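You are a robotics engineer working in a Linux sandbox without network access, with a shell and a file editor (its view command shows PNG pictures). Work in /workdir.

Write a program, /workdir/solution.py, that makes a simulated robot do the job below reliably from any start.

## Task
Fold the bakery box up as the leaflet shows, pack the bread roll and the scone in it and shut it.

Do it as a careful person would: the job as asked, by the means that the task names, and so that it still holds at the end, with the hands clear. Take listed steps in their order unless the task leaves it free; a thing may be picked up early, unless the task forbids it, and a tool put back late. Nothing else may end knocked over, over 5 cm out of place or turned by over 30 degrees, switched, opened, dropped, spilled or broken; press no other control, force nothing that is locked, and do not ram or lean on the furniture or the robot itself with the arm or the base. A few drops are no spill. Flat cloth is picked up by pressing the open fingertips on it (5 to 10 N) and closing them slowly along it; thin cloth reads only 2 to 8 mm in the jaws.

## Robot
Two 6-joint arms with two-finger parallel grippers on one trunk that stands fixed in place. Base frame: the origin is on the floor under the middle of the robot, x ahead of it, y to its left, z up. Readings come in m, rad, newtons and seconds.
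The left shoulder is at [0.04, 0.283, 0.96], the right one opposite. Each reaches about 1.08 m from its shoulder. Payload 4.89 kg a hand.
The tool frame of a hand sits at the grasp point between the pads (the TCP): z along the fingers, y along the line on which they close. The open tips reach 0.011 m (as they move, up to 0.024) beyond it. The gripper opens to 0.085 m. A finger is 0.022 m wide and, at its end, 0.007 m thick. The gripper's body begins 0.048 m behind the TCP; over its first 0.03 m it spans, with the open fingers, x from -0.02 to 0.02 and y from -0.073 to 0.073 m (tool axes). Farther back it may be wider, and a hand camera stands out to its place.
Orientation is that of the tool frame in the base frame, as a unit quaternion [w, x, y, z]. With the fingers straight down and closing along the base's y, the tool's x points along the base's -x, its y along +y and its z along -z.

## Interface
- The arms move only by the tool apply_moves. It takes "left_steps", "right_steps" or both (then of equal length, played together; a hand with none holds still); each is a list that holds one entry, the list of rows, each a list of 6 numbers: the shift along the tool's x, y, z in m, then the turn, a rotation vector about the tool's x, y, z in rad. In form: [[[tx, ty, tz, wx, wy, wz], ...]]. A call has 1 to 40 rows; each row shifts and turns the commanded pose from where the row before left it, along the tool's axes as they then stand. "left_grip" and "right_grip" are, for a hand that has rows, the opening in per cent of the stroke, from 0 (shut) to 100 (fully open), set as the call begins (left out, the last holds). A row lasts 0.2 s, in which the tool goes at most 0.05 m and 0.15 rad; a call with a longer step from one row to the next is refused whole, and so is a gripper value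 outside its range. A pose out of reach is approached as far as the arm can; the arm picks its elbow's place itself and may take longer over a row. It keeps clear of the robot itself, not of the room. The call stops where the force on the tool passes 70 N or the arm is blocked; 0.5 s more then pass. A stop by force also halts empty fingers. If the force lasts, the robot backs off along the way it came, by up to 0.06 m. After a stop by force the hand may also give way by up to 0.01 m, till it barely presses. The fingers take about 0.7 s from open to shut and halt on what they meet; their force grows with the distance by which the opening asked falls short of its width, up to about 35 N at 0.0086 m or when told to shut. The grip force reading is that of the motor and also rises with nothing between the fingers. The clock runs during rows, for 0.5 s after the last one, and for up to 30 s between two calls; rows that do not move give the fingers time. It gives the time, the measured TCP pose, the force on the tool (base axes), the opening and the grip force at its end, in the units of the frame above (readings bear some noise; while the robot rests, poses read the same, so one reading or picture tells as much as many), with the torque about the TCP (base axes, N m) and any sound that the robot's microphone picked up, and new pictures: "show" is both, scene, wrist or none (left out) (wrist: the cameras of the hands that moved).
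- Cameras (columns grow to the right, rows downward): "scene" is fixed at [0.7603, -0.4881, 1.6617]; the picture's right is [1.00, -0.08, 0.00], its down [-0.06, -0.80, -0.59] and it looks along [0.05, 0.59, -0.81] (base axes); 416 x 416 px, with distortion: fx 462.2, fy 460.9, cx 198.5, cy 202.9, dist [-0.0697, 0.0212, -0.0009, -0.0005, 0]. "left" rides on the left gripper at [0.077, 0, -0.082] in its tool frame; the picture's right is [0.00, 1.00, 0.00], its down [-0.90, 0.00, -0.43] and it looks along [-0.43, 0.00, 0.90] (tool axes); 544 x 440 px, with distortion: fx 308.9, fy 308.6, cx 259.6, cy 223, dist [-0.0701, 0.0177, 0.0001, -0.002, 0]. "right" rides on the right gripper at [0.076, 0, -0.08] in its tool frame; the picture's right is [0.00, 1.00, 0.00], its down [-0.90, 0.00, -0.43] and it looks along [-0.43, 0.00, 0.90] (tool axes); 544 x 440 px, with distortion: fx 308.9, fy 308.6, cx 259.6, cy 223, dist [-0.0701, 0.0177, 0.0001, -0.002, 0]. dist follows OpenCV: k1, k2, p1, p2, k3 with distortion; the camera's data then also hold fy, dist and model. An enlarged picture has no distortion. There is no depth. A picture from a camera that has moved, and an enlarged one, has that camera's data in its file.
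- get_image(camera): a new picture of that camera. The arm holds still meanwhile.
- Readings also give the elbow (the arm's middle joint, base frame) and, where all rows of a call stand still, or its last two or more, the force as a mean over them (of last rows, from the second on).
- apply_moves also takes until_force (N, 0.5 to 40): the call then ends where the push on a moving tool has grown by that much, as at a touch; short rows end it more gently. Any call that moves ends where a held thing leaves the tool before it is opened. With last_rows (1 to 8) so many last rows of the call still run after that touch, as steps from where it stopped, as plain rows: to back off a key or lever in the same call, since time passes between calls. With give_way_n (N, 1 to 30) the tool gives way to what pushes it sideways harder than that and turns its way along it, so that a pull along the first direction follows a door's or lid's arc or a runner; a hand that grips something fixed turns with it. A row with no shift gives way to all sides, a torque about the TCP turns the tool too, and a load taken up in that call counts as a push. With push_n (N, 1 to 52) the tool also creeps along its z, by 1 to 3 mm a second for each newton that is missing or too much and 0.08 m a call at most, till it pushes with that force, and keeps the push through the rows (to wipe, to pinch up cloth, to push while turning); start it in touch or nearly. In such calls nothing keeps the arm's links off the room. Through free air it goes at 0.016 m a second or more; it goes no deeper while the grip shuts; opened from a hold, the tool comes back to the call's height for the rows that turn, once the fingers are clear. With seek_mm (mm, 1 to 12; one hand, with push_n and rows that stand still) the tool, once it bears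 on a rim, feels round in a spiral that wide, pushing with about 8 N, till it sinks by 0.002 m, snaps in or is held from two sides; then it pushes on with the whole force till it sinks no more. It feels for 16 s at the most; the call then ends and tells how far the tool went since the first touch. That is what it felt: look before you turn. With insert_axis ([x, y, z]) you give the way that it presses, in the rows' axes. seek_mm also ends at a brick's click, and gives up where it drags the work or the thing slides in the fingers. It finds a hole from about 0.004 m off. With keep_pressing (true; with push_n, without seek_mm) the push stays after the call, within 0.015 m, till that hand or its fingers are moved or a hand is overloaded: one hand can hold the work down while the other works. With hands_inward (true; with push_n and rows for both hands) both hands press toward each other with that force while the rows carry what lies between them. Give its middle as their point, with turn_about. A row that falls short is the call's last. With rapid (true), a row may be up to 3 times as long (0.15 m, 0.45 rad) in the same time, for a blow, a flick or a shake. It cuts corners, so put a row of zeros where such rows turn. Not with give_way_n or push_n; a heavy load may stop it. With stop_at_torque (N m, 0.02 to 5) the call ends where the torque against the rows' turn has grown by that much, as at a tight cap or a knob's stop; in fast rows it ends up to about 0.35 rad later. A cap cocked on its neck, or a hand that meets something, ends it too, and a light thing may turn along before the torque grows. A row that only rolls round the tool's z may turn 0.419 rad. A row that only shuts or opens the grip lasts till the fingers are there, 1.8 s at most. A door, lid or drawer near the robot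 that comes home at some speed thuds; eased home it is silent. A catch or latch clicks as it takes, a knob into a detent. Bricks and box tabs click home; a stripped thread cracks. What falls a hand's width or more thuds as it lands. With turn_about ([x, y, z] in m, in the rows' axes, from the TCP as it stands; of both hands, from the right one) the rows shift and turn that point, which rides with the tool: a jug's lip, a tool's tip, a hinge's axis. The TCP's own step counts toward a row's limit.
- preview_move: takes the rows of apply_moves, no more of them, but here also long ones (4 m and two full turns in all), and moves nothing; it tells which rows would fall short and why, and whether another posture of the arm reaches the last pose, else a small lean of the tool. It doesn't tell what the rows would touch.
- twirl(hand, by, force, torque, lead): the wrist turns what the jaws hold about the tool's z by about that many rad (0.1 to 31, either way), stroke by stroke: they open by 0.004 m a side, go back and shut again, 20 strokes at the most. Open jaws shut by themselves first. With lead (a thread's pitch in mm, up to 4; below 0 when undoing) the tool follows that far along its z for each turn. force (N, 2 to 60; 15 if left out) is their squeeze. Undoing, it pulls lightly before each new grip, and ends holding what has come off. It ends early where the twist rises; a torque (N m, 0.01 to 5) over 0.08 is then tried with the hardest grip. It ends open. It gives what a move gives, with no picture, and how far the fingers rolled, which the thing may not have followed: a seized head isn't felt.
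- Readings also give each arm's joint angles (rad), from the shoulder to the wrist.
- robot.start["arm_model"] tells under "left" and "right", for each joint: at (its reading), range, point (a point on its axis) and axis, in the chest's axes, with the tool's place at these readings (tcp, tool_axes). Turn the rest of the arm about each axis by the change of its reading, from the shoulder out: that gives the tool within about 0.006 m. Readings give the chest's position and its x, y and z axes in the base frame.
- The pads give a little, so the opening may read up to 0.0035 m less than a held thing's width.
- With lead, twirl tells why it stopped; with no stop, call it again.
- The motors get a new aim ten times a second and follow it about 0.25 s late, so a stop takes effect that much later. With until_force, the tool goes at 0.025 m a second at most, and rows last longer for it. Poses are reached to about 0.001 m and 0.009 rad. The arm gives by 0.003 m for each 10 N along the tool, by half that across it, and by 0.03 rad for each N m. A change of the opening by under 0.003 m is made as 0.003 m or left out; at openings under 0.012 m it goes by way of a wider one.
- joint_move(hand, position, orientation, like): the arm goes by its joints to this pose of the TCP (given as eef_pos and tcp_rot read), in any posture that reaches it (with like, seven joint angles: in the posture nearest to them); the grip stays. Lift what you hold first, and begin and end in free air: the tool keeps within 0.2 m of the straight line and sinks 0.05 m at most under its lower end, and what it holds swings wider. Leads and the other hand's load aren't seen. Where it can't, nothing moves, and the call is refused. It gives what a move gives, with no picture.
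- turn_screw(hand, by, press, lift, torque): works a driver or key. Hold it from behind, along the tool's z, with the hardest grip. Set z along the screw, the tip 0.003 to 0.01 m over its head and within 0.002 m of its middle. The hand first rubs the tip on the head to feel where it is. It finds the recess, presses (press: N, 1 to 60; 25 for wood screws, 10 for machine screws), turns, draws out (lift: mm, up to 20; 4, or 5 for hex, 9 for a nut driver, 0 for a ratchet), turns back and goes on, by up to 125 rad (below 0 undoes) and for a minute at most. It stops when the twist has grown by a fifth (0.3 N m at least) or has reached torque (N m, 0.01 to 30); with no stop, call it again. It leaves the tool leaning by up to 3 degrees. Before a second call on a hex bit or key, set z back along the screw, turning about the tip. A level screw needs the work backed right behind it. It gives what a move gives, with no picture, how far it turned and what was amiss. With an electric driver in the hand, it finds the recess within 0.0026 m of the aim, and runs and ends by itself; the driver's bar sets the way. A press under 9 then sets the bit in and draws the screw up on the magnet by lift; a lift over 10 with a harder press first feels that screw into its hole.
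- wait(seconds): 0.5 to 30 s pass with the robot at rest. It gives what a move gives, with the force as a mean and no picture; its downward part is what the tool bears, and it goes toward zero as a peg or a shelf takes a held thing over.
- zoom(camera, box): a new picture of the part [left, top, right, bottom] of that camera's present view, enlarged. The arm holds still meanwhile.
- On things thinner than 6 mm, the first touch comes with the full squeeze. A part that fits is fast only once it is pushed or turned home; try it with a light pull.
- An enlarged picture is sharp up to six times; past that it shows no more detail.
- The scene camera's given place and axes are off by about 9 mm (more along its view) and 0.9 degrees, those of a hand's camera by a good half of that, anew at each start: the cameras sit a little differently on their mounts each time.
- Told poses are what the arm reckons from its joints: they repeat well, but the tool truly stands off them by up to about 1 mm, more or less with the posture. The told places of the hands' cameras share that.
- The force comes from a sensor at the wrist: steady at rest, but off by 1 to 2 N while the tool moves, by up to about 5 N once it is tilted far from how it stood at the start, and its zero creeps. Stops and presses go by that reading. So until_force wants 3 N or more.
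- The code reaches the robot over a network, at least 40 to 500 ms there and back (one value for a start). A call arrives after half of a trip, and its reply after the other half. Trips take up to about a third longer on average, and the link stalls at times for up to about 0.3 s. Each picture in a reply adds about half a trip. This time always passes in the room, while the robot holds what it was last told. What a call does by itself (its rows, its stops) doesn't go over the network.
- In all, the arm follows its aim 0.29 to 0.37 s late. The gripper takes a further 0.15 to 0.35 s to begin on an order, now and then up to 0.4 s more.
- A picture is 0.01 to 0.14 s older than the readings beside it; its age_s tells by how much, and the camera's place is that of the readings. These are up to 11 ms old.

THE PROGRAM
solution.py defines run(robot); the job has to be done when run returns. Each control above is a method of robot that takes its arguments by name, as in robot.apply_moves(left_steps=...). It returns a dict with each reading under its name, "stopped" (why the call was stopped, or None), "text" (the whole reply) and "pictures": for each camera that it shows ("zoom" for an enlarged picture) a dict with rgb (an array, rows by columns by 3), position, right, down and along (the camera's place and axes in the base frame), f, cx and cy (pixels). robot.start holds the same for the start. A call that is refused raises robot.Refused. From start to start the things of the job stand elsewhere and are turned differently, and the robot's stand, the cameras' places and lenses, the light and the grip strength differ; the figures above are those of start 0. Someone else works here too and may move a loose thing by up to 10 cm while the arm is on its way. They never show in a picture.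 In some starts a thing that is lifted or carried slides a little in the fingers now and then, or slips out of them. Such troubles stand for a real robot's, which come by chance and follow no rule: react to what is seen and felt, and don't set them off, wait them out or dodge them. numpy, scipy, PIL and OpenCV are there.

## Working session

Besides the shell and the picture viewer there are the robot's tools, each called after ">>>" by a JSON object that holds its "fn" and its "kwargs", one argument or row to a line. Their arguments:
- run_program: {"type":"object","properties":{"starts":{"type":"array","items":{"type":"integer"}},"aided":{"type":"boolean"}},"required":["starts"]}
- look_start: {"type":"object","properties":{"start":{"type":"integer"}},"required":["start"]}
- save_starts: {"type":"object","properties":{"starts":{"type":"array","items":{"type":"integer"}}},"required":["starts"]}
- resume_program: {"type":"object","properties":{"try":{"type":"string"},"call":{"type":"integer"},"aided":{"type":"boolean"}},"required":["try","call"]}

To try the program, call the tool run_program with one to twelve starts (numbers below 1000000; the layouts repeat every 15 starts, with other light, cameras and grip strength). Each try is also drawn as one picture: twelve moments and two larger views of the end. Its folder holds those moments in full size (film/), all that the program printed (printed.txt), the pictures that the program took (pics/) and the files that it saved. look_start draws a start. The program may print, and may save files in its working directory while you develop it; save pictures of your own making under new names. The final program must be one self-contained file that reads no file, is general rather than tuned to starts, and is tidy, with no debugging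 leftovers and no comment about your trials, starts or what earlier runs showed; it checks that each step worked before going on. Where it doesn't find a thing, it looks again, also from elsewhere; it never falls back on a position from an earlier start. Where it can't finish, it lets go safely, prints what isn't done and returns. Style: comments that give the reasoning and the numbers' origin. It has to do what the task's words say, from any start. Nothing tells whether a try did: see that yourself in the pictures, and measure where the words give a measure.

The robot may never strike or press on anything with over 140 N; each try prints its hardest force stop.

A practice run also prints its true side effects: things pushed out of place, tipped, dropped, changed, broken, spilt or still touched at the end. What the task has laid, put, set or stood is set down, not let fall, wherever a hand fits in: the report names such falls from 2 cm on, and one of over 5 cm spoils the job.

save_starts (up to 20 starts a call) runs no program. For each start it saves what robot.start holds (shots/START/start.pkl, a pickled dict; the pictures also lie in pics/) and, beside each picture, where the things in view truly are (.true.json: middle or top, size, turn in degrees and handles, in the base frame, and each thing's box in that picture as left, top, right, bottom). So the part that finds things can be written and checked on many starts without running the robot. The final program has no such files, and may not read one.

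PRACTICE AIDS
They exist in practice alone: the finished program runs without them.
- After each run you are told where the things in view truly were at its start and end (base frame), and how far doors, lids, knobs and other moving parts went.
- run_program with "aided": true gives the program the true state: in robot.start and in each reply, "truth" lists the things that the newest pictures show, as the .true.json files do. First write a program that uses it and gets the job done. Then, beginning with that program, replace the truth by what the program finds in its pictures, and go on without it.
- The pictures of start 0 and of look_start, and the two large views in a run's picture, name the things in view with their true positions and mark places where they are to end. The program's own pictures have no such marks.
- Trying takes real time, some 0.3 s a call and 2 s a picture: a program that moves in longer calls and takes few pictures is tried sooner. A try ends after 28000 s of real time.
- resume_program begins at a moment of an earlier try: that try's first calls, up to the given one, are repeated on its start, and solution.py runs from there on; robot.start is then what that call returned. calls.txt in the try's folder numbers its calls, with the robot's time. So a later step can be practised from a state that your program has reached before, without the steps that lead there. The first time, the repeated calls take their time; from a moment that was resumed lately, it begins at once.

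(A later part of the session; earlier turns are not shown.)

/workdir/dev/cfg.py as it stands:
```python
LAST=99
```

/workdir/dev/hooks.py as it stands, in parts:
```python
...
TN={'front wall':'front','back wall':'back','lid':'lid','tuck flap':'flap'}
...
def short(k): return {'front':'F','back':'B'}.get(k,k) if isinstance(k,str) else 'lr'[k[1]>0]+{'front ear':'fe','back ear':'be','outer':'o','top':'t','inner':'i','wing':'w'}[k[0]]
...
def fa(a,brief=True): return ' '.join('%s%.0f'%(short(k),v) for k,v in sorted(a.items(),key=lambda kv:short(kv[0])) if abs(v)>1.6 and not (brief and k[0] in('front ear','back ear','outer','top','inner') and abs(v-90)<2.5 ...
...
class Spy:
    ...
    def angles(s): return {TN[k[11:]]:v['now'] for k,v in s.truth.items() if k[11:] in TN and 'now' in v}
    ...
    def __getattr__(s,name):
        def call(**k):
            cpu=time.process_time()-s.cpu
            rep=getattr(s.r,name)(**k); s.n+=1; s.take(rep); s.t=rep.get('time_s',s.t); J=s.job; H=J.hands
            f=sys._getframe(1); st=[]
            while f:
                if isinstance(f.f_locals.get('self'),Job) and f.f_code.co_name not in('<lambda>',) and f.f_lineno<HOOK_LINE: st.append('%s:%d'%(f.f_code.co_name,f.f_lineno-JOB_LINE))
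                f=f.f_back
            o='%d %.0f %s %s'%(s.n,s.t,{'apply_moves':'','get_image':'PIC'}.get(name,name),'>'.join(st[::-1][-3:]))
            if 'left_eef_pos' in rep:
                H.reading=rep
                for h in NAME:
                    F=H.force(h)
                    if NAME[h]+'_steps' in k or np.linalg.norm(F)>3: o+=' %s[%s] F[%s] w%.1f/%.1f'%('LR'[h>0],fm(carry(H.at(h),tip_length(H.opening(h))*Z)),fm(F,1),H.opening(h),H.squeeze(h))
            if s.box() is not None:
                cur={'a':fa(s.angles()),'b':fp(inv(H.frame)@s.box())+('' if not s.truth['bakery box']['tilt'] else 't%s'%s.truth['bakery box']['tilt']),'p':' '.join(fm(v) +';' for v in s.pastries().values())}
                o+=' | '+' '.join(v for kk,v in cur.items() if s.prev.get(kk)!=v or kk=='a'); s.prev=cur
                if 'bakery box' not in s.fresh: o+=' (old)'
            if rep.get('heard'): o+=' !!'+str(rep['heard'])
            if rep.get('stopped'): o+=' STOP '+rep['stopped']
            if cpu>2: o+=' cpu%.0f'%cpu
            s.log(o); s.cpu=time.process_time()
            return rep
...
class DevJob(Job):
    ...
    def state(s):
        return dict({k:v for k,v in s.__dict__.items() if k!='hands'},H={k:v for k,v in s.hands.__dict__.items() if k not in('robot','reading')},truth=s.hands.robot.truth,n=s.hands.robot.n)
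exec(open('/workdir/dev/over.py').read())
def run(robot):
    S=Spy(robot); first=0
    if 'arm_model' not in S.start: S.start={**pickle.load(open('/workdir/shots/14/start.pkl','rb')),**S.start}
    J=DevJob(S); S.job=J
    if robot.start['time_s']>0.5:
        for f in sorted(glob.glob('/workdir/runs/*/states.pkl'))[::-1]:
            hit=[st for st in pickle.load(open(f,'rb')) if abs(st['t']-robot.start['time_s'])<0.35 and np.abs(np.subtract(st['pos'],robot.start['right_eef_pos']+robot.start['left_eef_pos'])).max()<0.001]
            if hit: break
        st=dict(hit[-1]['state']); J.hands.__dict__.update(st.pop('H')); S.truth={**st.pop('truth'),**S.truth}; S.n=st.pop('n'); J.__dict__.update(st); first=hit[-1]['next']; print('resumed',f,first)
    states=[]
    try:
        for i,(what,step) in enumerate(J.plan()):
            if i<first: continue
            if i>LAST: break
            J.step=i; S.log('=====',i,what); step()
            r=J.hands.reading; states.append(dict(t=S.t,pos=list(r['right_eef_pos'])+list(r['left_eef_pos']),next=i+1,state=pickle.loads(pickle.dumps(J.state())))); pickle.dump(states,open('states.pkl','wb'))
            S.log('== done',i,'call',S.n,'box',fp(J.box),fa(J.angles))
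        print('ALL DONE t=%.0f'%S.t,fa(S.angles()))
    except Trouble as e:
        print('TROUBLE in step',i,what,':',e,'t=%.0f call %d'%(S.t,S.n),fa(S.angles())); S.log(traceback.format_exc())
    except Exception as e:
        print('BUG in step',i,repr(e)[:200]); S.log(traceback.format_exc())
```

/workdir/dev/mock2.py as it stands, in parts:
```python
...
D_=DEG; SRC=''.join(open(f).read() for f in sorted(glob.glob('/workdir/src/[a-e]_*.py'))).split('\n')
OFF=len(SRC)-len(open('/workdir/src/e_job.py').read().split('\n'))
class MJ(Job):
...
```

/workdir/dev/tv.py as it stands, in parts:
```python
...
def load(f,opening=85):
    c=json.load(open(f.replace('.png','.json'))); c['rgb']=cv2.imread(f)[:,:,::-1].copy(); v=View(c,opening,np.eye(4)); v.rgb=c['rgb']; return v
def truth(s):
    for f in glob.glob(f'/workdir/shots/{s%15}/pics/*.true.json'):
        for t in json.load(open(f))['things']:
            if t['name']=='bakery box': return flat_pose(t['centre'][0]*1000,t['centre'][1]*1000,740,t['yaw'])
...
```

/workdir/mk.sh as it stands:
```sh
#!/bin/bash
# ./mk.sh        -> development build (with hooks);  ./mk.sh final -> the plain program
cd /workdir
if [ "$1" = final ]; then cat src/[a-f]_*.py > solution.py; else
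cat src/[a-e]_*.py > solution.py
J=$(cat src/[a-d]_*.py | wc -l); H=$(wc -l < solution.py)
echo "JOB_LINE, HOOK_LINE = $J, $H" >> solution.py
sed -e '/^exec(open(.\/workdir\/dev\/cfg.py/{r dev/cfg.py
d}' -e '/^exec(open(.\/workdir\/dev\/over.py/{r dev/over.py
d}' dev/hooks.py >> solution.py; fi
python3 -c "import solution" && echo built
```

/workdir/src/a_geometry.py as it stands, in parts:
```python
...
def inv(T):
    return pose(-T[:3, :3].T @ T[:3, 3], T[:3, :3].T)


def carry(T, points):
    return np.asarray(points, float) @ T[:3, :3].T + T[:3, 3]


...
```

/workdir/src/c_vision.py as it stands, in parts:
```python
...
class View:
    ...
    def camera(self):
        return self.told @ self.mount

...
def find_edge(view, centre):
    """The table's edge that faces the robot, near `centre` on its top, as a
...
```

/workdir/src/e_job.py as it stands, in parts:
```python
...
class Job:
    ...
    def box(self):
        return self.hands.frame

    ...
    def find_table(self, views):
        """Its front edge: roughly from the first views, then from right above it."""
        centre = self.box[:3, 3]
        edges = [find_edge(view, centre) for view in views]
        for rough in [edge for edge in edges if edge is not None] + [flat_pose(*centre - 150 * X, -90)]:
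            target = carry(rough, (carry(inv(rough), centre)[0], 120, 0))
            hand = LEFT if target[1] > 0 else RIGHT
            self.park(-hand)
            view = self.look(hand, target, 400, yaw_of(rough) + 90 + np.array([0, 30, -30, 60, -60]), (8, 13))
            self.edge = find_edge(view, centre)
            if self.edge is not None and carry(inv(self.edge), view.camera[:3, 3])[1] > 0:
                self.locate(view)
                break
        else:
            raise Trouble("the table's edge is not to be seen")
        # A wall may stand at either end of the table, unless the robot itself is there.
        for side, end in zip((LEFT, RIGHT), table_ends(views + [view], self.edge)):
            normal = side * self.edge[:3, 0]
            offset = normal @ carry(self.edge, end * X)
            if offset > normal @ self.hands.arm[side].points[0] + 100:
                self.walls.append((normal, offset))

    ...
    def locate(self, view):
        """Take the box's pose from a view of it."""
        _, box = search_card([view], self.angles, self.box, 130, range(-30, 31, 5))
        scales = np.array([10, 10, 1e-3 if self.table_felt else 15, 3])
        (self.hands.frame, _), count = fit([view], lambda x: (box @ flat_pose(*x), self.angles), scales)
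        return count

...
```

>>> {"fn": "run_program", "kwargs": {
  "starts": [14,0,9,5],
  "aided": true
}}

```text
start 14: the program ran to its end; ended at 27 s after 16 calls; force stops 0; side effects: none; picture: runs/036_start14/film.png
truly, at the start (base frame, m): bakery box middle [0.537, 0.013, 0.741], turned -83.0 degrees; bread roll middle [0.679, -0.282, 0.768], turned -90.0 degrees; bakery box inside top [0.541, 0.014, 0.742], turned -83.0 degrees; scone middle [0.679, -0.378, 0.768], turned -90.0 degrees; bakery box left wall top middle [0.521, 0.149, 0.741], turned to -0.0 degrees (shut 90.0, open 0.0); bakery box left outer wall middle [0.524, 0.12, 0.741], turned to -0.0 degrees (shut 90.0, open 0.0); bakery box left inner wall middle [0.517, 0.178, 0.741], turned to -0.0 degrees (shut 90.0, open 0.0); bakery box left back ear middle [0.601, 0.122, 0.741], turned to 0.0 degrees (shut 90.0, open 0.0); bakery box left front ear middle [0.45, 0.104, 0.741], turned to -0.0 degrees (shut 90.0, open 0.0); bakery box back wall middle [0.615, 0.022, 0.741], turned to -0.0 degrees (shut 90.0, open 0.0); bakery box left lid wing middle [0.681, 0.124, 0.741], turned to 0.0 degrees (shut 90.0, open 0.0); bakery box front wall middle [0.46, 0.004, 0.741], turned to 0.0 degrees (shut 90.0, open 0.0); bakery box lid middle [0.691, 0.032, 0.741], turned to -0.0 degrees (shut 90.0, open 0.0); bakery box right back ear middle [0.625, -0.078, 0.741], turned to 0.0 degrees (shut 90.0, open 0.0); bakery box right outer wall middle [0.55, -0.094, 0.741], turned to -0.0 degrees (shut 90.0, open 0.0); bakery box tuck flap middle [0.764, 0.041, 0.741], turned to -0.0 degrees (shut 90.0, open 0.0)
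truly, at the end (base frame, m): bakery box middle [0.537, 0.013, 0.741], turned -83.0 degrees; bread roll middle [0.679, -0.282, 0.768], turned -90.0 degrees; bakery box inside top [0.541, 0.014, 0.742], turned -83.0 degrees; scone middle [0.679, -0.378, 0.768], turned -90.0 degrees; bakery box left inner wall middle [0.517, 0.178, 0.741], turned to -0.0 degrees (shut 90.0, open 0.0); bakery box left wall top middle [0.521, 0.149, 0.741], turned to -0.0 degrees (shut 90.0, open 0.0); bakery box left outer wall middle [0.524, 0.12, 0.741], turned to -0.0 degrees (shut 90.0, open 0.0); bakery box left front ear middle [0.45, 0.104, 0.741], turned to -0.0 degrees (shut 90.0, open 0.0); cooling board middle [0.679, -0.33, 0.745], turned -180.0 degrees; bakery box left back ear middle [0.601, 0.122, 0.741], turned to 0.0 degrees (shut 90.0, open 0.0); bakery box left lid wing middle [0.681, 0.124, 0.741], turned to 0.0 degrees (shut 90.0, open 0.0); bakery box right inner wall middle [0.557, -0.152, 0.741], turned to -0.0 degrees (shut 90.0, open 0.0); bakery box right wall top middle [0.554, -0.123, 0.741], turned to -0.0 degrees (shut 90.0, open 0.0); bakery box front wall middle [0.46, 0.004, 0.741], turned to 0.0 degrees (shut 90.0, open 0.0); bakery box right outer wall middle [0.55, -0.094, 0.741], turned to -0.0 degrees (shut 90.0, open 0.0); bakery box right back ear middle [0.625, -0.078, 0.741], turned to 0.0 degrees (shut 90.0, open 0.0)
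truly, parts that move: bakery box left wall top turns from 90 (shut) to 0 (open) degrees: -0 at the start, -0 to -0 on the way, -0 at the end; bakery box left outer wall turns from 90 (shut) to 0 (open) degrees: -0 at the start, -0 to -0 on the way, -0 at the end; bakery box left inner wall turns from 90 (shut) to 0 (open) degrees: -0 at the start, -0 to -0 on the way, -0 at the end; bakery box left back ear turns from 90 (shut) to 0 (open) degrees: 0 at the start, 0 to 0 on the way, 0 at the end; bakery box left front ear turns from 90 (shut) to 0 (open) degrees: -0 at the start, -0 to -0 on the way, -0 at the end; bakery box back wall turns from 90 (shut) to 0 (open) degrees: -0 at the start, -0 to -0 on the way, -0 at the end; bakery box left lid wing turns from 90 (shut) to 0 (open) degrees: 0 at the start, 0 to 0 on the way, 0 at the end; bakery box front wall turns from 90 (shut) to 0 (open) degrees: 0 at the start, 0 to 0 on the way, 0 at the end
BUG in step 0 PicklingError("Can't pickle <class '<run_path>.Arm'>: import of module '<run_path>' failed")

start 0: the program ran to its end; ended at 27 s after 16 calls; force stops 0; side effects: none; picture: runs/036_start0/film.png
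truly, at the start (base frame, m): bakery box middle [0.77, 0.078, 0.741], turned -53.0 degrees; bread roll middle [1.024, -0.138, 0.768], turned 108.0 degrees; bakery box inside top [0.773, 0.08, 0.742], turned -53.0 degrees; scone middle [0.994, -0.047, 0.768], turned 108.0 degrees; bakery box left inner wall middle [0.67, 0.21, 0.741], turned to -0.0 degrees (shut 90.0, open 0.0); bakery box left wall top middle [0.687, 0.187, 0.741], turned to -0.0 degrees (shut 90.0, open 0.0); bakery box left front ear middle [0.648, 0.112, 0.741], turned to -0.0 degrees (shut 90.0, open 0.0); bakery box left outer wall middle [0.705, 0.164, 0.741], turned to -0.0 degrees (shut 90.0, open 0.0); bakery box left back ear middle [0.77, 0.204, 0.741], turned to 0.0 degrees (shut 90.0, open 0.0); bakery box front wall middle [0.708, 0.031, 0.741], turned to 0.0 degrees (shut 90.0, open 0.0); bakery box right front ear middle [0.77, -0.048, 0.741], turned to -0.0 degrees (shut 90.0, open 0.0); bakery box left lid wing middle [0.839, 0.246, 0.741], turned to 0.0 degrees (shut 90.0, open 0.0); bakery box back wall middle [0.832, 0.125, 0.741], turned to -0.0 degrees (shut 90.0, open 0.0); bakery box right outer wall middle [0.835, -0.008, 0.741], turned to -0.0 degrees (shut 90.0, open 0.0); bakery box right wall top middle [0.853, -0.032, 0.741], turned to -0.0 degrees (shut 90.0, open 0.0); bakery box lid middle [0.893, 0.171, 0.741], turned to -0.0 degrees (shut 90.0, open 0.0)
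truly, at the end (base frame, m): bakery box middle [0.77, 0.078, 0.741], turned -53.0 degrees; bread roll middle [1.024, -0.138, 0.768], turned 108.0 degrees; bakery box inside top [0.773, 0.08, 0.742], turned -53.0 degrees; scone middle [0.994, -0.047, 0.768], turned 108.0 degrees; cooling board middle [1.009, -0.093, 0.745], turned 18.0 degrees; bakery box right inner wall middle [0.87, -0.054, 0.741], turned to -0.0 degrees (shut 90.0, open 0.0); bakery box right wall top middle [0.853, -0.032, 0.741], turned to -0.0 degrees (shut 90.0, open 0.0); bakery box left inner wall middle [0.67, 0.21, 0.741], turned to -0.0 degrees (shut 90.0, open 0.0); bakery box right front ear middle [0.77, -0.048, 0.741], turned to -0.0 degrees (shut 90.0, open 0.0); bakery box right outer wall middle [0.835, -0.008, 0.741], turned to -0.0 degrees (shut 90.0, open 0.0); bakery box left wall top middle [0.687, 0.187, 0.741], turned to -0.0 degrees (shut 90.0, open 0.0); bakery box right back ear middle [0.892, 0.044, 0.741], turned to 0.0 degrees (shut 90.0, open 0.0); bakery box left outer wall middle [0.705, 0.164, 0.741], turned to -0.0 degrees (shut 90.0, open 0.0); bakery box left back ear middle [0.77, 0.204, 0.741], turned to 0.0 degrees (shut 90.0, open 0.0); bakery box left front ear middle [0.648, 0.112, 0.741], turned to -0.0 degrees (shut 90.0, open 0.0); bakery box left lid wing middle [0.839, 0.246, 0.741], turned to 0.0 degrees (shut 90.0, open 0.0)
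truly, parts that move: bakery box left inner wall turns from 90 (shut) to 0 (open) degrees: -0 at the start, -0 to -0 on the way, -0 at the end; bakery box left wall top turns from 90 (shut) to 0 (open) degrees: -0 at the start, -0 to -0 on the way, -0 at the end; bakery box left front ear turns from 90 (shut) to 0 (open) degrees: -0 at the start, -0 to -0 on the way, -0 at the end; bakery box left outer wall turns from 90 (shut) to 0 (open) degrees: -0 at the start, -0 to -0 on the way, -0 at the end; bakery box left back ear turns from 90 (shut) to 0 (open) degrees: 0 at the start, 0 to 0 on the way, 0 at the end; bakery box front wall turns from 90 (shut) to 0 (open) degrees: 0 at the start, 0 to 0 on the way, 0 at the end; bakery box right front ear turns from 90 (shut) to 0 (open) degrees: -0 at the start, -0 to -0 on the way, -0 at the end; bakery box left lid wing turns from 90 (shut) to 0 (open) degrees: 0 at the start, 0 to 0 on the way, 0 at the end
BUG in step 0 PicklingError("Can't pickle <class '<run_path>.Arm'>: import of module '<run_path>' failed")

start 9: the program ran to its end; ended at 23 s after 15 calls; force stops 0; side effects: none; picture: runs/036_start9/film.png
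truly, at the start (base frame, m): bakery box middle [0.795, -0.09, 0.741], turned -74.0 degrees; bread roll middle [0.902, -0.337, 0.768], turned -68.0 degrees; bakery box inside top [0.799, -0.089, 0.742], turned -74.0 degrees; scone middle [0.937, -0.426, 0.768], turned -68.0 degrees; bakery box left front ear middle [0.694, -0.015, 0.741], turned to -0.0 degrees (shut 90.0, open 0.0); bakery box left inner wall middle [0.749, 0.069, 0.741], turned to -0.0 degrees (shut 90.0, open 0.0); bakery box left wall top middle [0.757, 0.042, 0.741], turned to -0.0 degrees (shut 90.0, open 0.0); bakery box left outer wall middle [0.765, 0.014, 0.741], turned to -0.0 degrees (shut 90.0, open 0.0); bakery box front wall middle [0.721, -0.112, 0.741], turned to 0.0 degrees (shut 90.0, open 0.0); bakery box left back ear middle [0.84, 0.028, 0.741], turned to 0.0 degrees (shut 90.0, open 0.0); bakery box back wall middle [0.87, -0.068, 0.741], turned to -0.0 degrees (shut 90.0, open 0.0); bakery box right front ear middle [0.75, -0.208, 0.741], turned to -0.0 degrees (shut 90.0, open 0.0); bakery box left lid wing middle [0.919, 0.043, 0.741], turned to 0.0 degrees (shut 90.0, open 0.0); bakery box right outer wall middle [0.826, -0.194, 0.741], turned to -0.0 degrees (shut 90.0, open 0.0); bakery box right wall top middle [0.834, -0.222, 0.741], turned to -0.0 degrees (shut 90.0, open 0.0); bakery box lid middle [0.944, -0.046, 0.741], turned to -0.0 degrees (shut 90.0, open 0.0)
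truly, at the end (base frame, m): bakery box middle [0.795, -0.09, 0.741], turned -74.0 degrees; bread roll middle [0.902, -0.337, 0.768], turned -68.0 degrees; bakery box inside top [0.799, -0.089, 0.742], turned -74.0 degrees; scone middle [0.937, -0.426, 0.768], turned -68.0 degrees; cooling board middle [0.919, -0.382, 0.745], turned -158.0 degrees; bakery box left inner wall middle [0.749, 0.069, 0.741], turned to -0.0 degrees (shut 90.0, open 0.0); bakery box right inner wall middle [0.842, -0.249, 0.741], turned to -0.0 degrees (shut 90.0, open 0.0); bakery box right wall top middle [0.834, -0.222, 0.741], turned to -0.0 degrees (shut 90.0, open 0.0); bakery box left wall top middle [0.757, 0.042, 0.741], turned to -0.0 degrees (shut 90.0, open 0.0); bakery box right front ear middle [0.75, -0.208, 0.741], turned to -0.0 degrees (shut 90.0, open 0.0); bakery box left front ear middle [0.694, -0.015, 0.741], turned to -0.0 degrees (shut 90.0, open 0.0); bakery box right outer wall middle [0.826, -0.194, 0.741], turned to -0.0 degrees (shut 90.0, open 0.0); bakery box left outer wall middle [0.765, 0.014, 0.741], turned to -0.0 degrees (shut 90.0, open 0.0); bakery box right back ear middle [0.897, -0.165, 0.741], turned to 0.0 degrees (shut 90.0, open 0.0)
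truly, parts that move: bakery box left front ear turns from 90 (shut) to 0 (open) degrees: -0 at the start, -0 to -0 on the way, -0 at the end; bakery box left inner wall turns from 90 (shut) to 0 (open) degrees: -0 at the start, -0 to -0 on the way, -0 at the end; bakery box left wall top turns from 90 (shut) to 0 (open) degrees: -0 at the start, -0 to -0 on the way, -0 at the end; bakery box left outer wall turns from 90 (shut) to 0 (open) degrees: -0 at the start, -0 to -0 on the way, -0 at the end; bakery box front wall turns from 90 (shut) to 0 (open) degrees: 0 at the start, 0 to 0 on the way, 0 at the end; bakery box left back ear turns from 90 (shut) to 0 (open) degrees: 0 at the start, 0 to 0 on the way, 0 at the end; bakery box back wall turns from 90 (shut) to 0 (open) degrees: -0 at the start, -0 to -0 on the way, -0 at the end; bakery box right front ear turns from 90 (shut) to 0 (open) degrees: -0 at the start, -0 to -0 on the way, -0 at the end
BUG in step 0 PicklingError("Can't pickle <class '<run_path>.Arm'>: import of module '<run_path>' failed")

start 5: the program ran to its end; ended at 24 s after 15 calls; force stops 0; side effects: none; picture: runs/036_start5/film.png
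truly, at the start (base frame, m): bakery box middle [0.674, -0.026, 0.741], turned -5.0 degrees; bread roll middle [0.802, -0.372, 0.768], turned 139.0 degrees; bakery box inside top [0.674, -0.022, 0.742], turned -5.0 degrees; scone middle [0.73, -0.309, 0.768], turned 139.0 degrees; bakery box left lid wing middle [0.596, 0.138, 0.741], turned to 0.0 degrees (shut 90.0, open 0.0); bakery box lid middle [0.687, 0.129, 0.741], turned to -0.0 degrees (shut 90.0, open 0.0); bakery box left back ear middle [0.581, 0.059, 0.741], turned to 0.0 degrees (shut 90.0, open 0.0); bakery box tuck flap middle [0.694, 0.202, 0.741], turned to -0.0 degrees (shut 90.0, open 0.0); bakery box back wall middle [0.681, 0.052, 0.741], turned to -0.0 degrees (shut 90.0, open 0.0); bakery box right lid wing middle [0.78, 0.122, 0.741], turned to 0.0 degrees (shut 90.0, open 0.0); bakery box left outer wall middle [0.566, -0.016, 0.741], turned to -0.0 degrees (shut 90.0, open 0.0); bakery box left wall top middle [0.537, -0.014, 0.741], turned to -0.0 degrees (shut 90.0, open 0.0); bakery box right back ear middle [0.781, 0.042, 0.741], turned to 0.0 degrees (shut 90.0, open 0.0); bakery box left inner wall middle [0.509, -0.011, 0.741], turned to -0.0 degrees (shut 90.0, open 0.0); bakery box right outer wall middle [0.782, -0.035, 0.741], turned to -0.0 degrees (shut 90.0, open 0.0); bakery box left front ear middle [0.567, -0.093, 0.741], turned to -0.0 degrees (shut 90.0, open 0.0)
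truly, at the end (base frame, m): bakery box middle [0.674, -0.026, 0.741], turned -5.0 degrees; bread roll middle [0.802, -0.372, 0.768], turned 139.0 degrees; bakery box inside top [0.674, -0.022, 0.742], turned -5.0 degrees; scone middle [0.73, -0.309, 0.768], turned 139.0 degrees; bakery box left lid wing middle [0.596, 0.138, 0.741], turned to 0.0 degrees (shut 90.0, open 0.0); bakery box tuck flap middle [0.694, 0.202, 0.741], turned to -0.0 degrees (shut 90.0, open 0.0); bakery box lid middle [0.687, 0.129, 0.741], turned to -0.0 degrees (shut 90.0, open 0.0); cooling board middle [0.766, -0.34, 0.745], turned 49.0 degrees; bakery box left back ear middle [0.581, 0.059, 0.741], turned to 0.0 degrees (shut 90.0, open 0.0); bakery box back wall middle [0.681, 0.052, 0.741], turned to -0.0 degrees (shut 90.0, open 0.0); bakery box right lid wing middle [0.78, 0.122, 0.741], turned to 0.0 degrees (shut 90.0, open 0.0); bakery box left inner wall middle [0.509, -0.011, 0.741], turned to -0.0 degrees (shut 90.0, open 0.0); bakery box left wall top middle [0.537, -0.014, 0.741], turned to -0.0 degrees (shut 90.0, open 0.0); bakery box left outer wall middle [0.566, -0.016, 0.741], turned to -0.0 degrees (shut 90.0, open 0.0); bakery box right front ear middle [0.768, -0.11, 0.741], turned to -0.0 degrees (shut 90.0, open 0.0); bakery box front wall middle [0.667, -0.103, 0.741], turned to 0.0 degrees (shut 90.0, open 0.0)
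truly, parts that move: bakery box left lid wing turns from 90 (shut) to 0 (open) degrees: 0 at the start, 0 to 0 on the way, 0 at the end; bakery box lid turns from 90 (shut) to 0 (open) degrees: -0 at the start, -0 to -0 on the way, -0 at the end; bakery box left back ear turns from 90 (shut) to 0 (open) degrees: 0 at the start, 0 to 0 on the way, 0 at the end; bakery box tuck flap turns from 90 (shut) to 0 (open) degrees: -0 at the start, -0 to -0 on the way, -0 at the end; bakery box back wall turns from 90 (shut) to 0 (open) degrees: -0 at the start, -0 to -0 on the way, -0 at the end; bakery box right lid wing turns from 90 (shut) to 0 (open) degrees: 0 at the start, 0 to 0 on the way, 0 at the end; bakery box left outer wall turns from 90 (shut) to 0 (open) degrees: -0 at the start, -0 to -0 on the way, -0 at the end; bakery box left wall top turns from 90 (shut) to 0 (open) degrees: -0 at the start, -0 to -0 on the way, -0 at the end
BUG in step 0 PicklingError("Can't pickle <class '<run_path>.Arm'>: import of module '<run_path>' failed")
```

```bash
cd /workdir; python3 - <<'E'
p='dev/hooks.py'; s=open(p).read()
s=s.replace("if k not in('robot','reading')},truth","if k not in('robot','reading','arm')},arms={h:a.__dict__ for h,a in s.hands.arm.items()},truth")
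s=s.replace("J.hands.__dict__.update(st.pop('H'));","J.hands.__dict__.update(st.pop('H')); [J.hands.arm[h].__dict__.update(d) for h,d in st.pop('arms').items()];")
open(p,'w').write(s)
E
./mk.sh; grep -h '#' runs/036_start*/trace.txt | cut -c1-200; cat runs/036_start14/trace.txt | head -20 | cut -c1-170; python3 -c "
import pickle
for s in pickle.load(open('runs/036_start14/shots.pkl','rb')): print(s['n'],len(s['fresh']),len(s['truth']))"
```

```text
built
  # locate n=228 box err (-6.7 4.9 -4.3 y0.0) edge err -3.3 z-20.4 y-0.08
  # survey box err (-6.7 4.9 -4.3 y0.0) edge err -3.3 z-20.4 y-0.08
  # pastries [[1044. -128.  750.]
  # PASTRIES WRONG
  # locate n=226 box err (3.3 11.3 -0.5 y-0.6) edge err 13.6 z5.1 y-0.73
  # survey box err (3.3 11.3 -0.5 y-0.6) edge err 13.6 z5.1 y-0.73
  # pastries [[ 675. -278.  775.]
  # locate n=193 box err (-3.4 -0.7 7.2 y-0.5) edge err -1.6 z3.7 y-0.42
  # survey box err (-3.4 -0.7 7.2 y-0.5) edge err -1.6 z3.7 y-0.42
  # pastries [[ 800. -373.  774.]
  # locate n=199 box err (-7.7 3.1 3.4 y-0.1) edge err 2.4 z4.2 y-0.28
  # survey box err (-7.7 3.1 3.4 y-0.1) edge err 2.4 z4.2 y-0.28
  # pastries [[ 891. -332.  774.]
===== 0 find the blank and the pastries
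1 1  survey:57>look:33 L[-107 141 339] F[-0.5 0.0 -0.8] w85.2/0.0 |  (-113.0 13.0 -14.4 y-83.0) 679 -282 768; 679 -378 768;
2 3  survey:57>look:33 L[-23 230 390] F[0.2 0.1 0.2] w85.2/0.0 | 
3 5  survey:57>look:34 L[-23 230 390] F[0.1 -0.2 0.2] w85.2/0.1 | 
4 5 PIC survey:57>look:35>picture:25 | 
5 7  survey:57>look:33 R[-128 -426 338] F[0.0 -0.2 -0.4] w85.2/0.0 | 
6 9  survey:57>look:33 R[-23 -229 390] F[-0.2 0.1 -0.5] w85.2/0.0 | 
7 11  survey:57>look:34 R[-23 -230 390] F[0.0 -0.2 -0.5] w85.2/0.1 | 
8 11 PIC survey:57>look:35>picture:25 | 
9 16  survey:66>find_table:76>park:48 R[329 -119 239] F[-0.2 0.3 0.7] w85.2/0.1 |  (0.8 -4.5 -5.1 y0.3) cpu2
10 18  survey:66>find_table:77>look:33 L[-0 -2 291] F[-0.1 0.4 0.3] w85.2/0.1 | 
11 20  survey:66>find_table:77>look:34 L[-0 -2 292] F[-0.4 0.4 0.2] w85.2/0.0 | 
12 20 PIC find_table:77>look:35>picture:25 | 
  # locate n=226 box err (3.3 11.3 -0.5 y-0.6) edge err 13.6 z5.1 y-0.73
13 23  survey:67>find_both_pastries:97>park:48 L[-347 -42 239] F[0.1 0.1 -0.1] w85.2/0.1 |  (-3.2 -11.3 0.5 y0.6)
14 25  survey:67>find_both_pastries:98>look:33 R[337 35 347] F[0.0 0.2 -0.4] w85.2/0.0 | 
15 27  survey:67>find_both_pastries:98>look:34 R[337 35 347] F[-0.1 -0.0 -0.4] w85.2/0.1 | 
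16 27 PIC find_both_pastries:98>look:35>picture:25 | 
  # survey box err (3.3 11.3 -0.5 y-0.6) edge err 13.6 z5.1 y-0.73
  # pastries [[ 675. -278.  775.]
4 12 19
8 14 19
12 16 21
16 16 21
```

```bash
cd /workdir; python3 - <<'E'
p='src/e_job.py'; s=open(p).read()
s=s.replace("""            self.edge = find_edge(view, centre)
            if self.edge is not None and carry(inv(self.edge), view.camera[:3, 3])[1] > 0:
                self.locate(view)
                break""","""            self.locate(view)
            self.edge = find_edge(view, self.box[:3, 3])
            if self.edge is not None and carry(inv(self.edge), view.camera[:3, 3])[1] > 0:
                break""")
open(p,'w').write(s)
p='dev/hooks.py'; s=open(p).read()
s=s.replace("cur={'a':fa(s.angles()),","cur={'a':fa({k:v for k,v in s.angles().items()})+''.join(' ~'+short(TN[k[11:]]) for k in s.truth if k[11:] in TN and k not in s.fresh and 'bakery box' in s.fresh and abs(s.truth[k]['now'])>1.6),")
open(p,'w').write(s)
E
./mk.sh
```

```text
built
```

>>> {"fn": "run_program", "kwargs": {
  "starts": [14,0,9,5],
  "aided": true
}}

```text
start 14: the program ran to its end; ended at 461 s after 206 calls; force stops 0; side effects: rollbox is still touched; rollbox right inner is still touched; rollbox left side is still touched; picture: runs/037_start14/film.png
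truly, at the start (base frame, m): bakery box middle [0.537, 0.013, 0.741], turned -83.0 degrees; bread roll middle [0.679, -0.282, 0.768], turned -90.0 degrees; bakery box inside top [0.541, 0.014, 0.742], turned -83.0 degrees; scone middle [0.679, -0.378, 0.768], turned -90.0 degrees; bakery box left wall top middle [0.521, 0.149, 0.741], turned to -0.0 degrees (shut 90.0, open 0.0); bakery box left outer wall middle [0.524, 0.12, 0.741], turned to -0.0 degrees (shut 90.0, open 0.0); bakery box left inner wall middle [0.517, 0.178, 0.741], turned to -0.0 degrees (shut 90.0, open 0.0); bakery box left back ear middle [0.601, 0.122, 0.741], turned to 0.0 degrees (shut 90.0, open 0.0); bakery box left front ear middle [0.45, 0.104, 0.741], turned to -0.0 degrees (shut 90.0, open 0.0); bakery box back wall middle [0.615, 0.022, 0.741], turned to -0.0 degrees (shut 90.0, open 0.0); bakery box left lid wing middle [0.681, 0.124, 0.741], turned to 0.0 degrees (shut 90.0, open 0.0); bakery box front wall middle [0.46, 0.004, 0.741], turned to 0.0 degrees (shut 90.0, open 0.0); bakery box lid middle [0.691, 0.032, 0.741], turned to -0.0 degrees (shut 90.0, open 0.0); bakery box right back ear middle [0.625, -0.078, 0.741], turned to 0.0 degrees (shut 90.0, open 0.0); bakery box right outer wall middle [0.55, -0.094, 0.741], turned to -0.0 degrees (shut 90.0, open 0.0); bakery box tuck flap middle [0.764, 0.041, 0.741], turned to -0.0 degrees (shut 90.0, open 0.0)
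truly, at the end (base frame, m): bakery box middle [0.428, 0.0, 0.741], turned -89.0 degrees; bread roll middle [0.679, -0.282, 0.768], turned -90.0 degrees; bakery box inside top [0.432, 0.0, 0.742], turned -89.0 degrees; scone middle [0.679, -0.378, 0.768], turned -90.0 degrees; bakery box right wall top middle [0.429, -0.05, 0.788], turned to 16.1 degrees (shut 90.0, open 0.0); bakery box left outer wall middle [0.426, 0.107, 0.741], turned to 0.0 degrees (shut 90.0, open 0.0); bakery box right inner wall middle [0.428, -0.025, 0.778], turned to 68.1 degrees (shut 90.0, open 0.0); bakery box right outer wall middle [0.429, -0.067, 0.764], turned to 122.5 degrees (shut 90.0, open 0.0); bakery box left front ear middle [0.386, 0.077, 0.773], turned to 89.7 degrees (shut 90.0, open 0.0); bakery box left wall top middle [0.425, 0.137, 0.741], turned to 0.2 degrees (shut 90.0, open 0.0); bakery box right front ear middle [0.378, -0.06, 0.768], turned to 152.0 degrees (shut 90.0, open 0.0); bakery box right back ear middle [0.48, -0.058, 0.768], turned to 151.3 degrees (shut 90.0, open 0.0); bakery box left back ear middle [0.488, 0.101, 0.764], turned to -4.2 degrees (shut 90.0, open 0.0); bakery box left inner wall middle [0.424, 0.165, 0.741], turned to 0.0 degrees (shut 90.0, open 0.0); bakery box front wall middle [0.367, -0.002, 0.766], turned to 68.5 degrees (shut 90.0, open 0.0); bakery box back wall middle [0.489, 0.001, 0.766], turned to 68.4 degrees (shut 90.0, open 0.0)
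truly, parts that move: bakery box left wall top turns from 90 (shut) to 0 (open) degrees: -0 at the start, -0 to 0.2 on the way, 0.2 at the end; bakery box left outer wall turns from 90 (shut) to 0 (open) degrees: -0 at the start, -0 to 0.1 on the way, 0 at the end; bakery box left inner wall turns from 90 (shut) to 0 (open) degrees: -0 at the start, -0 to -0 on the way, 0 at the end; bakery box left back ear turns from 90 (shut) to 0 (open) degrees: 0 at the start, -17.9 to 0.1 on the way, -4.2 at the end; bakery box left front ear turns from 90 (shut) to 0 (open) degrees: -0 at the start, -19.9 to 153.2 on the way, 89.7 at the end; bakery box back wall turns from 90 (shut) to 0 (open) degrees: -0 at the start, -0.7 to 145.6 on the way, 68.4 at the end; bakery box left lid wing turns from 90 (shut) to 0 (open) degrees: 0 at the start, -0.9 to 1.7 on the way, -0.9 at the end; bakery box front wall turns from 90 (shut) to 0 (open) degrees: 0 at the start, -0.2 to 146.2 on the way, 68.5 at the end
TROUBLE in step 7 lock one side wall : the right hand falls 21 mm short of a pose t=461 call 206 B68 F68 lbe-4 lid-17 rbe151 rfe152 ri68 ro122 rt16

start 0: the program ran to its end; ended at 477 s after 219 calls; force stops 1, the hardest at 83 N; side effects: rollbox is still touched; rollbox left side is still touched; picture: runs/037_start0/film.png
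truly, at the start (base frame, m): bakery box middle [0.77, 0.078, 0.741], turned -53.0 degrees; bread roll middle [1.024, -0.138, 0.768], turned 108.0 degrees; bakery box inside top [0.773, 0.08, 0.742], turned -53.0 degrees; scone middle [0.994, -0.047, 0.768], turned 108.0 degrees; bakery box left inner wall middle [0.67, 0.21, 0.741], turned to -0.0 degrees (shut 90.0, open 0.0); bakery box left wall top middle [0.687, 0.187, 0.741], turned to -0.0 degrees (shut 90.0, open 0.0); bakery box left front ear middle [0.648, 0.112, 0.741], turned to -0.0 degrees (shut 90.0, open 0.0); bakery box left outer wall middle [0.705, 0.164, 0.741], turned to -0.0 degrees (shut 90.0, open 0.0); bakery box left back ear middle [0.77, 0.204, 0.741], turned to 0.0 degrees (shut 90.0, open 0.0); bakery box front wall middle [0.708, 0.031, 0.741], turned to 0.0 degrees (shut 90.0, open 0.0); bakery box right front ear middle [0.77, -0.048, 0.741], turned to -0.0 degrees (shut 90.0, open 0.0); bakery box left lid wing middle [0.839, 0.246, 0.741], turned to 0.0 degrees (shut 90.0, open 0.0); bakery box back wall middle [0.832, 0.125, 0.741], turned to -0.0 degrees (shut 90.0, open 0.0); bakery box right outer wall middle [0.835, -0.008, 0.741], turned to -0.0 degrees (shut 90.0, open 0.0); bakery box right wall top middle [0.853, -0.032, 0.741], turned to -0.0 degrees (shut 90.0, open 0.0); bakery box lid middle [0.893, 0.171, 0.741], turned to -0.0 degrees (shut 90.0, open 0.0)
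truly, at the end (base frame, m): bakery box middle [0.646, 0.043, 0.741], turned -44.0 degrees; bread roll middle [1.024, -0.138, 0.768], turned 108.0 degrees; bakery box inside top [0.649, 0.046, 0.742], turned -44.0 degrees; scone middle [0.994, -0.047, 0.768], turned 108.0 degrees; bakery box left front ear middle [0.569, 0.076, 0.767], turned to 90.6 degrees (shut 90.0, open 0.0); bakery box left outer wall middle [0.569, 0.118, 0.741], turned to -0.0 degrees (shut 90.0, open 0.0); bakery box left wall top middle [0.548, 0.139, 0.741], turned to 0.3 degrees (shut 90.0, open 0.0); bakery box left back ear middle [0.624, 0.163, 0.757], turned to -3.6 degrees (shut 90.0, open 0.0); bakery box right inner wall middle [0.765, -0.073, 0.741], turned to 0.0 degrees (shut 90.0, open 0.0); bakery box left inner wall middle [0.528, 0.159, 0.741], turned to 0.1 degrees (shut 90.0, open 0.0); bakery box front wall middle [0.61, 0.005, 0.768], turned to 87.3 degrees (shut 90.0, open 0.0); bakery box back wall middle [0.696, 0.093, 0.759], turned to 42.7 degrees (shut 90.0, open 0.0); bakery box right wall top middle [0.745, -0.053, 0.741], turned to 0.2 degrees (shut 90.0, open 0.0); bakery box right outer wall middle [0.724, -0.033, 0.741], turned to 0.0 degrees (shut 90.0, open 0.0); bakery box right front ear middle [0.688, -0.046, 0.767], turned to 54.4 degrees (shut 90.0, open 0.0); bakery box left lid wing middle [0.675, 0.205, 0.801], turned to 0.7 degrees (shut 90.0, open 0.0)
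truly, parts that move: bakery box left inner wall turns from 90 (shut) to 0 (open) degrees: -0 at the start, -0 to 0.1 on the way, 0.1 at the end; bakery box left wall top turns from 90 (shut) to 0 (open) degrees: -0 at the start, -0 to 0.3 on the way, 0.3 at the end; bakery box left front ear turns from 90 (shut) to 0 (open) degrees: -0 at the start, -18.7 to 154.6 on the way, 90.6 at the end; bakery box left outer wall turns from 90 (shut) to 0 (open) degrees: -0 at the start, -0 to 0.9 on the way, -0 at the end; bakery box left back ear turns from 90 (shut) to 0 (open) degrees: 0 at the start, -22.9 to 1.4 on the way, -3.6 at the end; bakery box front wall turns from 90 (shut) to 0 (open) degrees: 0 at the start, -0.4 to 145.8 on the way, 87.3 at the end; bakery box right front ear turns from 90 (shut) to 0 (open) degrees: -0 at the start, -18.7 to 94.2 on the way, 54.4 at the end; bakery box left lid wing turns from 90 (shut) to 0 (open) degrees: 0 at the start, 0 to 1.6 on the way, 0.7 at the end
TROUBLE in step 7 lock one side wall : stopped in row 4 (right hand): the force on the tool passed its limit at 83 N (the readings are from after the stop); the commanded pose is now the measured one t=477 call 219 B43 F87 lbe-4 lid-16 rbe-4 rfe54

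start 9: the program ran to its end; ended at 482 s after 233 calls; force stops 1, the hardest at 82 N; side effects: rollbox right side is still touched; rollbox right roll is still touched; rollbox right inner is still touched; rollbox left inner is still touched; picture: runs/037_start9/film.png
truly, at the start (base frame, m): bakery box middle [0.795, -0.09, 0.741], turned -74.0 degrees; bread roll middle [0.902, -0.337, 0.768], turned -68.0 degrees; bakery box inside top [0.799, -0.089, 0.742], turned -74.0 degrees; scone middle [0.937, -0.426, 0.768], turned -68.0 degrees; bakery box left front ear middle [0.694, -0.015, 0.741], turned to -0.0 degrees (shut 90.0, open 0.0); bakery box left inner wall middle [0.749, 0.069, 0.741], turned to -0.0 degrees (shut 90.0, open 0.0); bakery box left wall top middle [0.757, 0.042, 0.741], turned to -0.0 degrees (shut 90.0, open 0.0); bakery box left outer wall middle [0.765, 0.014, 0.741], turned to -0.0 degrees (shut 90.0, open 0.0); bakery box front wall middle [0.721, -0.112, 0.741], turned to 0.0 degrees (shut 90.0, open 0.0); bakery box left back ear middle [0.84, 0.028, 0.741], turned to 0.0 degrees (shut 90.0, open 0.0); bakery box back wall middle [0.87, -0.068, 0.741], turned to -0.0 degrees (shut 90.0, open 0.0); bakery box right front ear middle [0.75, -0.208, 0.741], turned to -0.0 degrees (shut 90.0, open 0.0); bakery box left lid wing middle [0.919, 0.043, 0.741], turned to 0.0 degrees (shut 90.0, open 0.0); bakery box right outer wall middle [0.826, -0.194, 0.741], turned to -0.0 degrees (shut 90.0, open 0.0); bakery box right wall top middle [0.834, -0.222, 0.741], turned to -0.0 degrees (shut 90.0, open 0.0); bakery box lid middle [0.944, -0.046, 0.741], turned to -0.0 degrees (shut 90.0, open 0.0)
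truly, at the end (base frame, m): bakery box middle [0.674, 0.04, 0.744], turned -89.0 degrees; bread roll middle [0.902, -0.337, 0.768], turned -68.0 degrees; bakery box inside top [0.678, 0.04, 0.746], turned -89.0 degrees; scone middle [0.937, -0.426, 0.768], turned -68.0 degrees; bakery box right inner wall middle [0.672, -0.092, 0.775], turned to 10.8 degrees (shut 90.0, open 0.0); bakery box right wall top middle [0.675, -0.095, 0.747], turned to 84.9 degrees (shut 90.0, open 0.0); bakery box right outer wall middle [0.675, -0.068, 0.744], turned to 0.6 degrees (shut 90.0, open 0.0); bakery box left inner wall middle [0.673, 0.206, 0.744], turned to 0.3 degrees (shut 90.0, open 0.0); bakery box right front ear middle [0.63, -0.039, 0.771], turned to 90.1 degrees (shut 90.0, open 0.0); bakery box right back ear middle [0.723, -0.038, 0.784], turned to 90.9 degrees (shut 90.0, open 0.0); bakery box left wall top middle [0.673, 0.177, 0.744], turned to 0.3 degrees (shut 90.0, open 0.0); bakery box left outer wall middle [0.673, 0.148, 0.744], turned to -0.8 degrees (shut 90.0, open 0.0); bakery box left front ear middle [0.629, 0.119, 0.771], turned to 86.8 degrees (shut 90.0, open 0.0); bakery box right lid wing middle [0.797, -0.051, 0.827], turned to -0.5 degrees (shut 90.0, open 0.0); bakery box back wall middle [0.741, 0.041, 0.772], turned to 46.9 degrees (shut 90.0, open 0.0); bakery box front wall middle [0.61, 0.039, 0.761], turned to 65.6 degrees (shut 90.0, open 0.0)
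truly, parts that move: bakery box left front ear turns from 90 (shut) to 0 (open) degrees: -0 at the start, -9 to 148.6 on the way, 86.8 at the end; bakery box left inner wall turns from 90 (shut) to 0 (open) degrees: -0 at the start, -0 to 0.3 on the way, 0.3 at the end; bakery box left wall top turns from 90 (shut) to 0 (open) degrees: -0 at the start, -0 to 0.3 on the way, 0.3 at the end; bakery box left outer wall turns from 90 (shut) to 0 (open) degrees: -0 at the start, -0.8 to 0.9 on the way, -0.8 at the end; bakery box front wall turns from 90 (shut) to 0 (open) degrees: 0 at the start, 0 to 142 on the way, 65.6 at the end; bakery box left back ear turns from 90 (shut) to 0 (open) degrees: 0 at the start, -7.1 to 0 on the way, -1 at the end; bakery box back wall turns from 90 (shut) to 0 (open) degrees: -0 at the start, -0.6 to 141.2 on the way, 46.9 at the end; bakery box right front ear turns from 90 (shut) to 0 (open) degrees: -0 at the start, -9 to 162.6 on the way, 90.1 at the end
TROUBLE in step 8 lock the other side wall : stopped in row 4 (left hand): the force on the tool passed its limit at 82 N (the readings are from after the stop); the commanded pose is now the measured one t=482 call 233 B47 F66 lfe87 lid-13 ri11 rt85

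start 5: the program ran to its end; ended at 158 s after 88 calls; force stops 0; side effects: none; picture: runs/037_start5/film.png
truly, at the start (base frame, m): bakery box middle [0.674, -0.026, 0.741], turned -5.0 degrees; bread roll middle [0.802, -0.372, 0.768], turned 139.0 degrees; bakery box inside top [0.674, -0.022, 0.742], turned -5.0 degrees; scone middle [0.73, -0.309, 0.768], turned 139.0 degrees; bakery box left lid wing middle [0.596, 0.138, 0.741], turned to 0.0 degrees (shut 90.0, open 0.0); bakery box lid middle [0.687, 0.129, 0.741], turned to -0.0 degrees (shut 90.0, open 0.0); bakery box left back ear middle [0.581, 0.059, 0.741], turned to 0.0 degrees (shut 90.0, open 0.0); bakery box tuck flap middle [0.694, 0.202, 0.741], turned to -0.0 degrees (shut 90.0, open 0.0); bakery box back wall middle [0.681, 0.052, 0.741], turned to -0.0 degrees (shut 90.0, open 0.0); bakery box right lid wing middle [0.78, 0.122, 0.741], turned to 0.0 degrees (shut 90.0, open 0.0); bakery box left outer wall middle [0.566, -0.016, 0.741], turned to -0.0 degrees (shut 90.0, open 0.0); bakery box left wall top middle [0.537, -0.014, 0.741], turned to -0.0 degrees (shut 90.0, open 0.0); bakery box right back ear middle [0.781, 0.042, 0.741], turned to 0.0 degrees (shut 90.0, open 0.0); bakery box left inner wall middle [0.509, -0.011, 0.741], turned to -0.0 degrees (shut 90.0, open 0.0); bakery box right outer wall middle [0.782, -0.035, 0.741], turned to -0.0 degrees (shut 90.0, open 0.0); bakery box left front ear middle [0.567, -0.093, 0.741], turned to -0.0 degrees (shut 90.0, open 0.0)
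truly, at the end (base frame, m): bakery box middle [0.522, -0.001, 0.741], turned -71.0 degrees; bread roll middle [0.802, -0.372, 0.768], turned 139.0 degrees; bakery box inside top [0.526, 0.0, 0.742], turned -71.0 degrees; scone middle [0.73, -0.309, 0.768], turned 139.0 degrees; bakery box back wall middle [0.596, 0.024, 0.741], turned to 0.0 degrees (shut 90.0, open 0.0); bakery box right back ear middle [0.627, -0.071, 0.741], turned to 0.0 degrees (shut 90.0, open 0.0); bakery box right outer wall middle [0.557, -0.103, 0.741], turned to 0.0 degrees (shut 90.0, open 0.0); bakery box lid middle [0.668, 0.05, 0.741], turned to -0.0 degrees (shut 90.0, open 0.0); bakery box left back ear middle [0.561, 0.119, 0.741], turned to 0.0 degrees (shut 90.0, open 0.0); bakery box front wall middle [0.449, -0.026, 0.741], turned to 0.1 degrees (shut 90.0, open 0.0); bakery box right wall top middle [0.567, -0.131, 0.741], turned to 0.0 degrees (shut 90.0, open 0.0); bakery box left outer wall middle [0.487, 0.101, 0.741], turned to 0.0 degrees (shut 90.0, open 0.0); bakery box right lid wing middle [0.7, -0.037, 0.741], turned to 0.0 degrees (shut 90.0, open 0.0); bakery box right front ear middle [0.483, -0.121, 0.741], turned to 0.1 degrees (shut 90.0, open 0.0); bakery box left lid wing middle [0.639, 0.137, 0.741], turned to 0.0 degrees (shut 90.0, open 0.0); bakery box right inner wall middle [0.576, -0.158, 0.741], turned to 0.0 degrees (shut 90.0, open 0.0)
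truly, parts that move: bakery box left lid wing turns from 90 (shut) to 0 (open) degrees: 0 at the start, 0 to 0 on the way, 0 at the end; bakery box lid turns from 90 (shut) to 0 (open) degrees: -0 at the start, -0 to -0 on the way, -0 at the end; bakery box left back ear turns from 90 (shut) to 0 (open) degrees: 0 at the start, 0 to 0 on the way, 0 at the end; bakery box tuck flap turns from 90 (shut) to 0 (open) degrees: -0 at the start, -0 to -0 on the way, -0 at the end; bakery box back wall turns from 90 (shut) to 0 (open) degrees: -0 at the start, -0 to -0 on the way, 0 at the end; bakery box right lid wing turns from 90 (shut) to 0 (open) degrees: 0 at the start, 0 to 0 on the way, 0 at the end; bakery box left outer wall turns from 90 (shut) to 0 (open) degrees: -0 at the start, -0 to -0 on the way, 0 at the end; bakery box left wall top turns from 90 (shut) to 0 (open) degrees: -0 at the start, -0 to -0 on the way, -0 at the end
TROUBLE in step 1 draw the blank to the table's edge : the box does not slide to where it is wanted t=158 call 88
```

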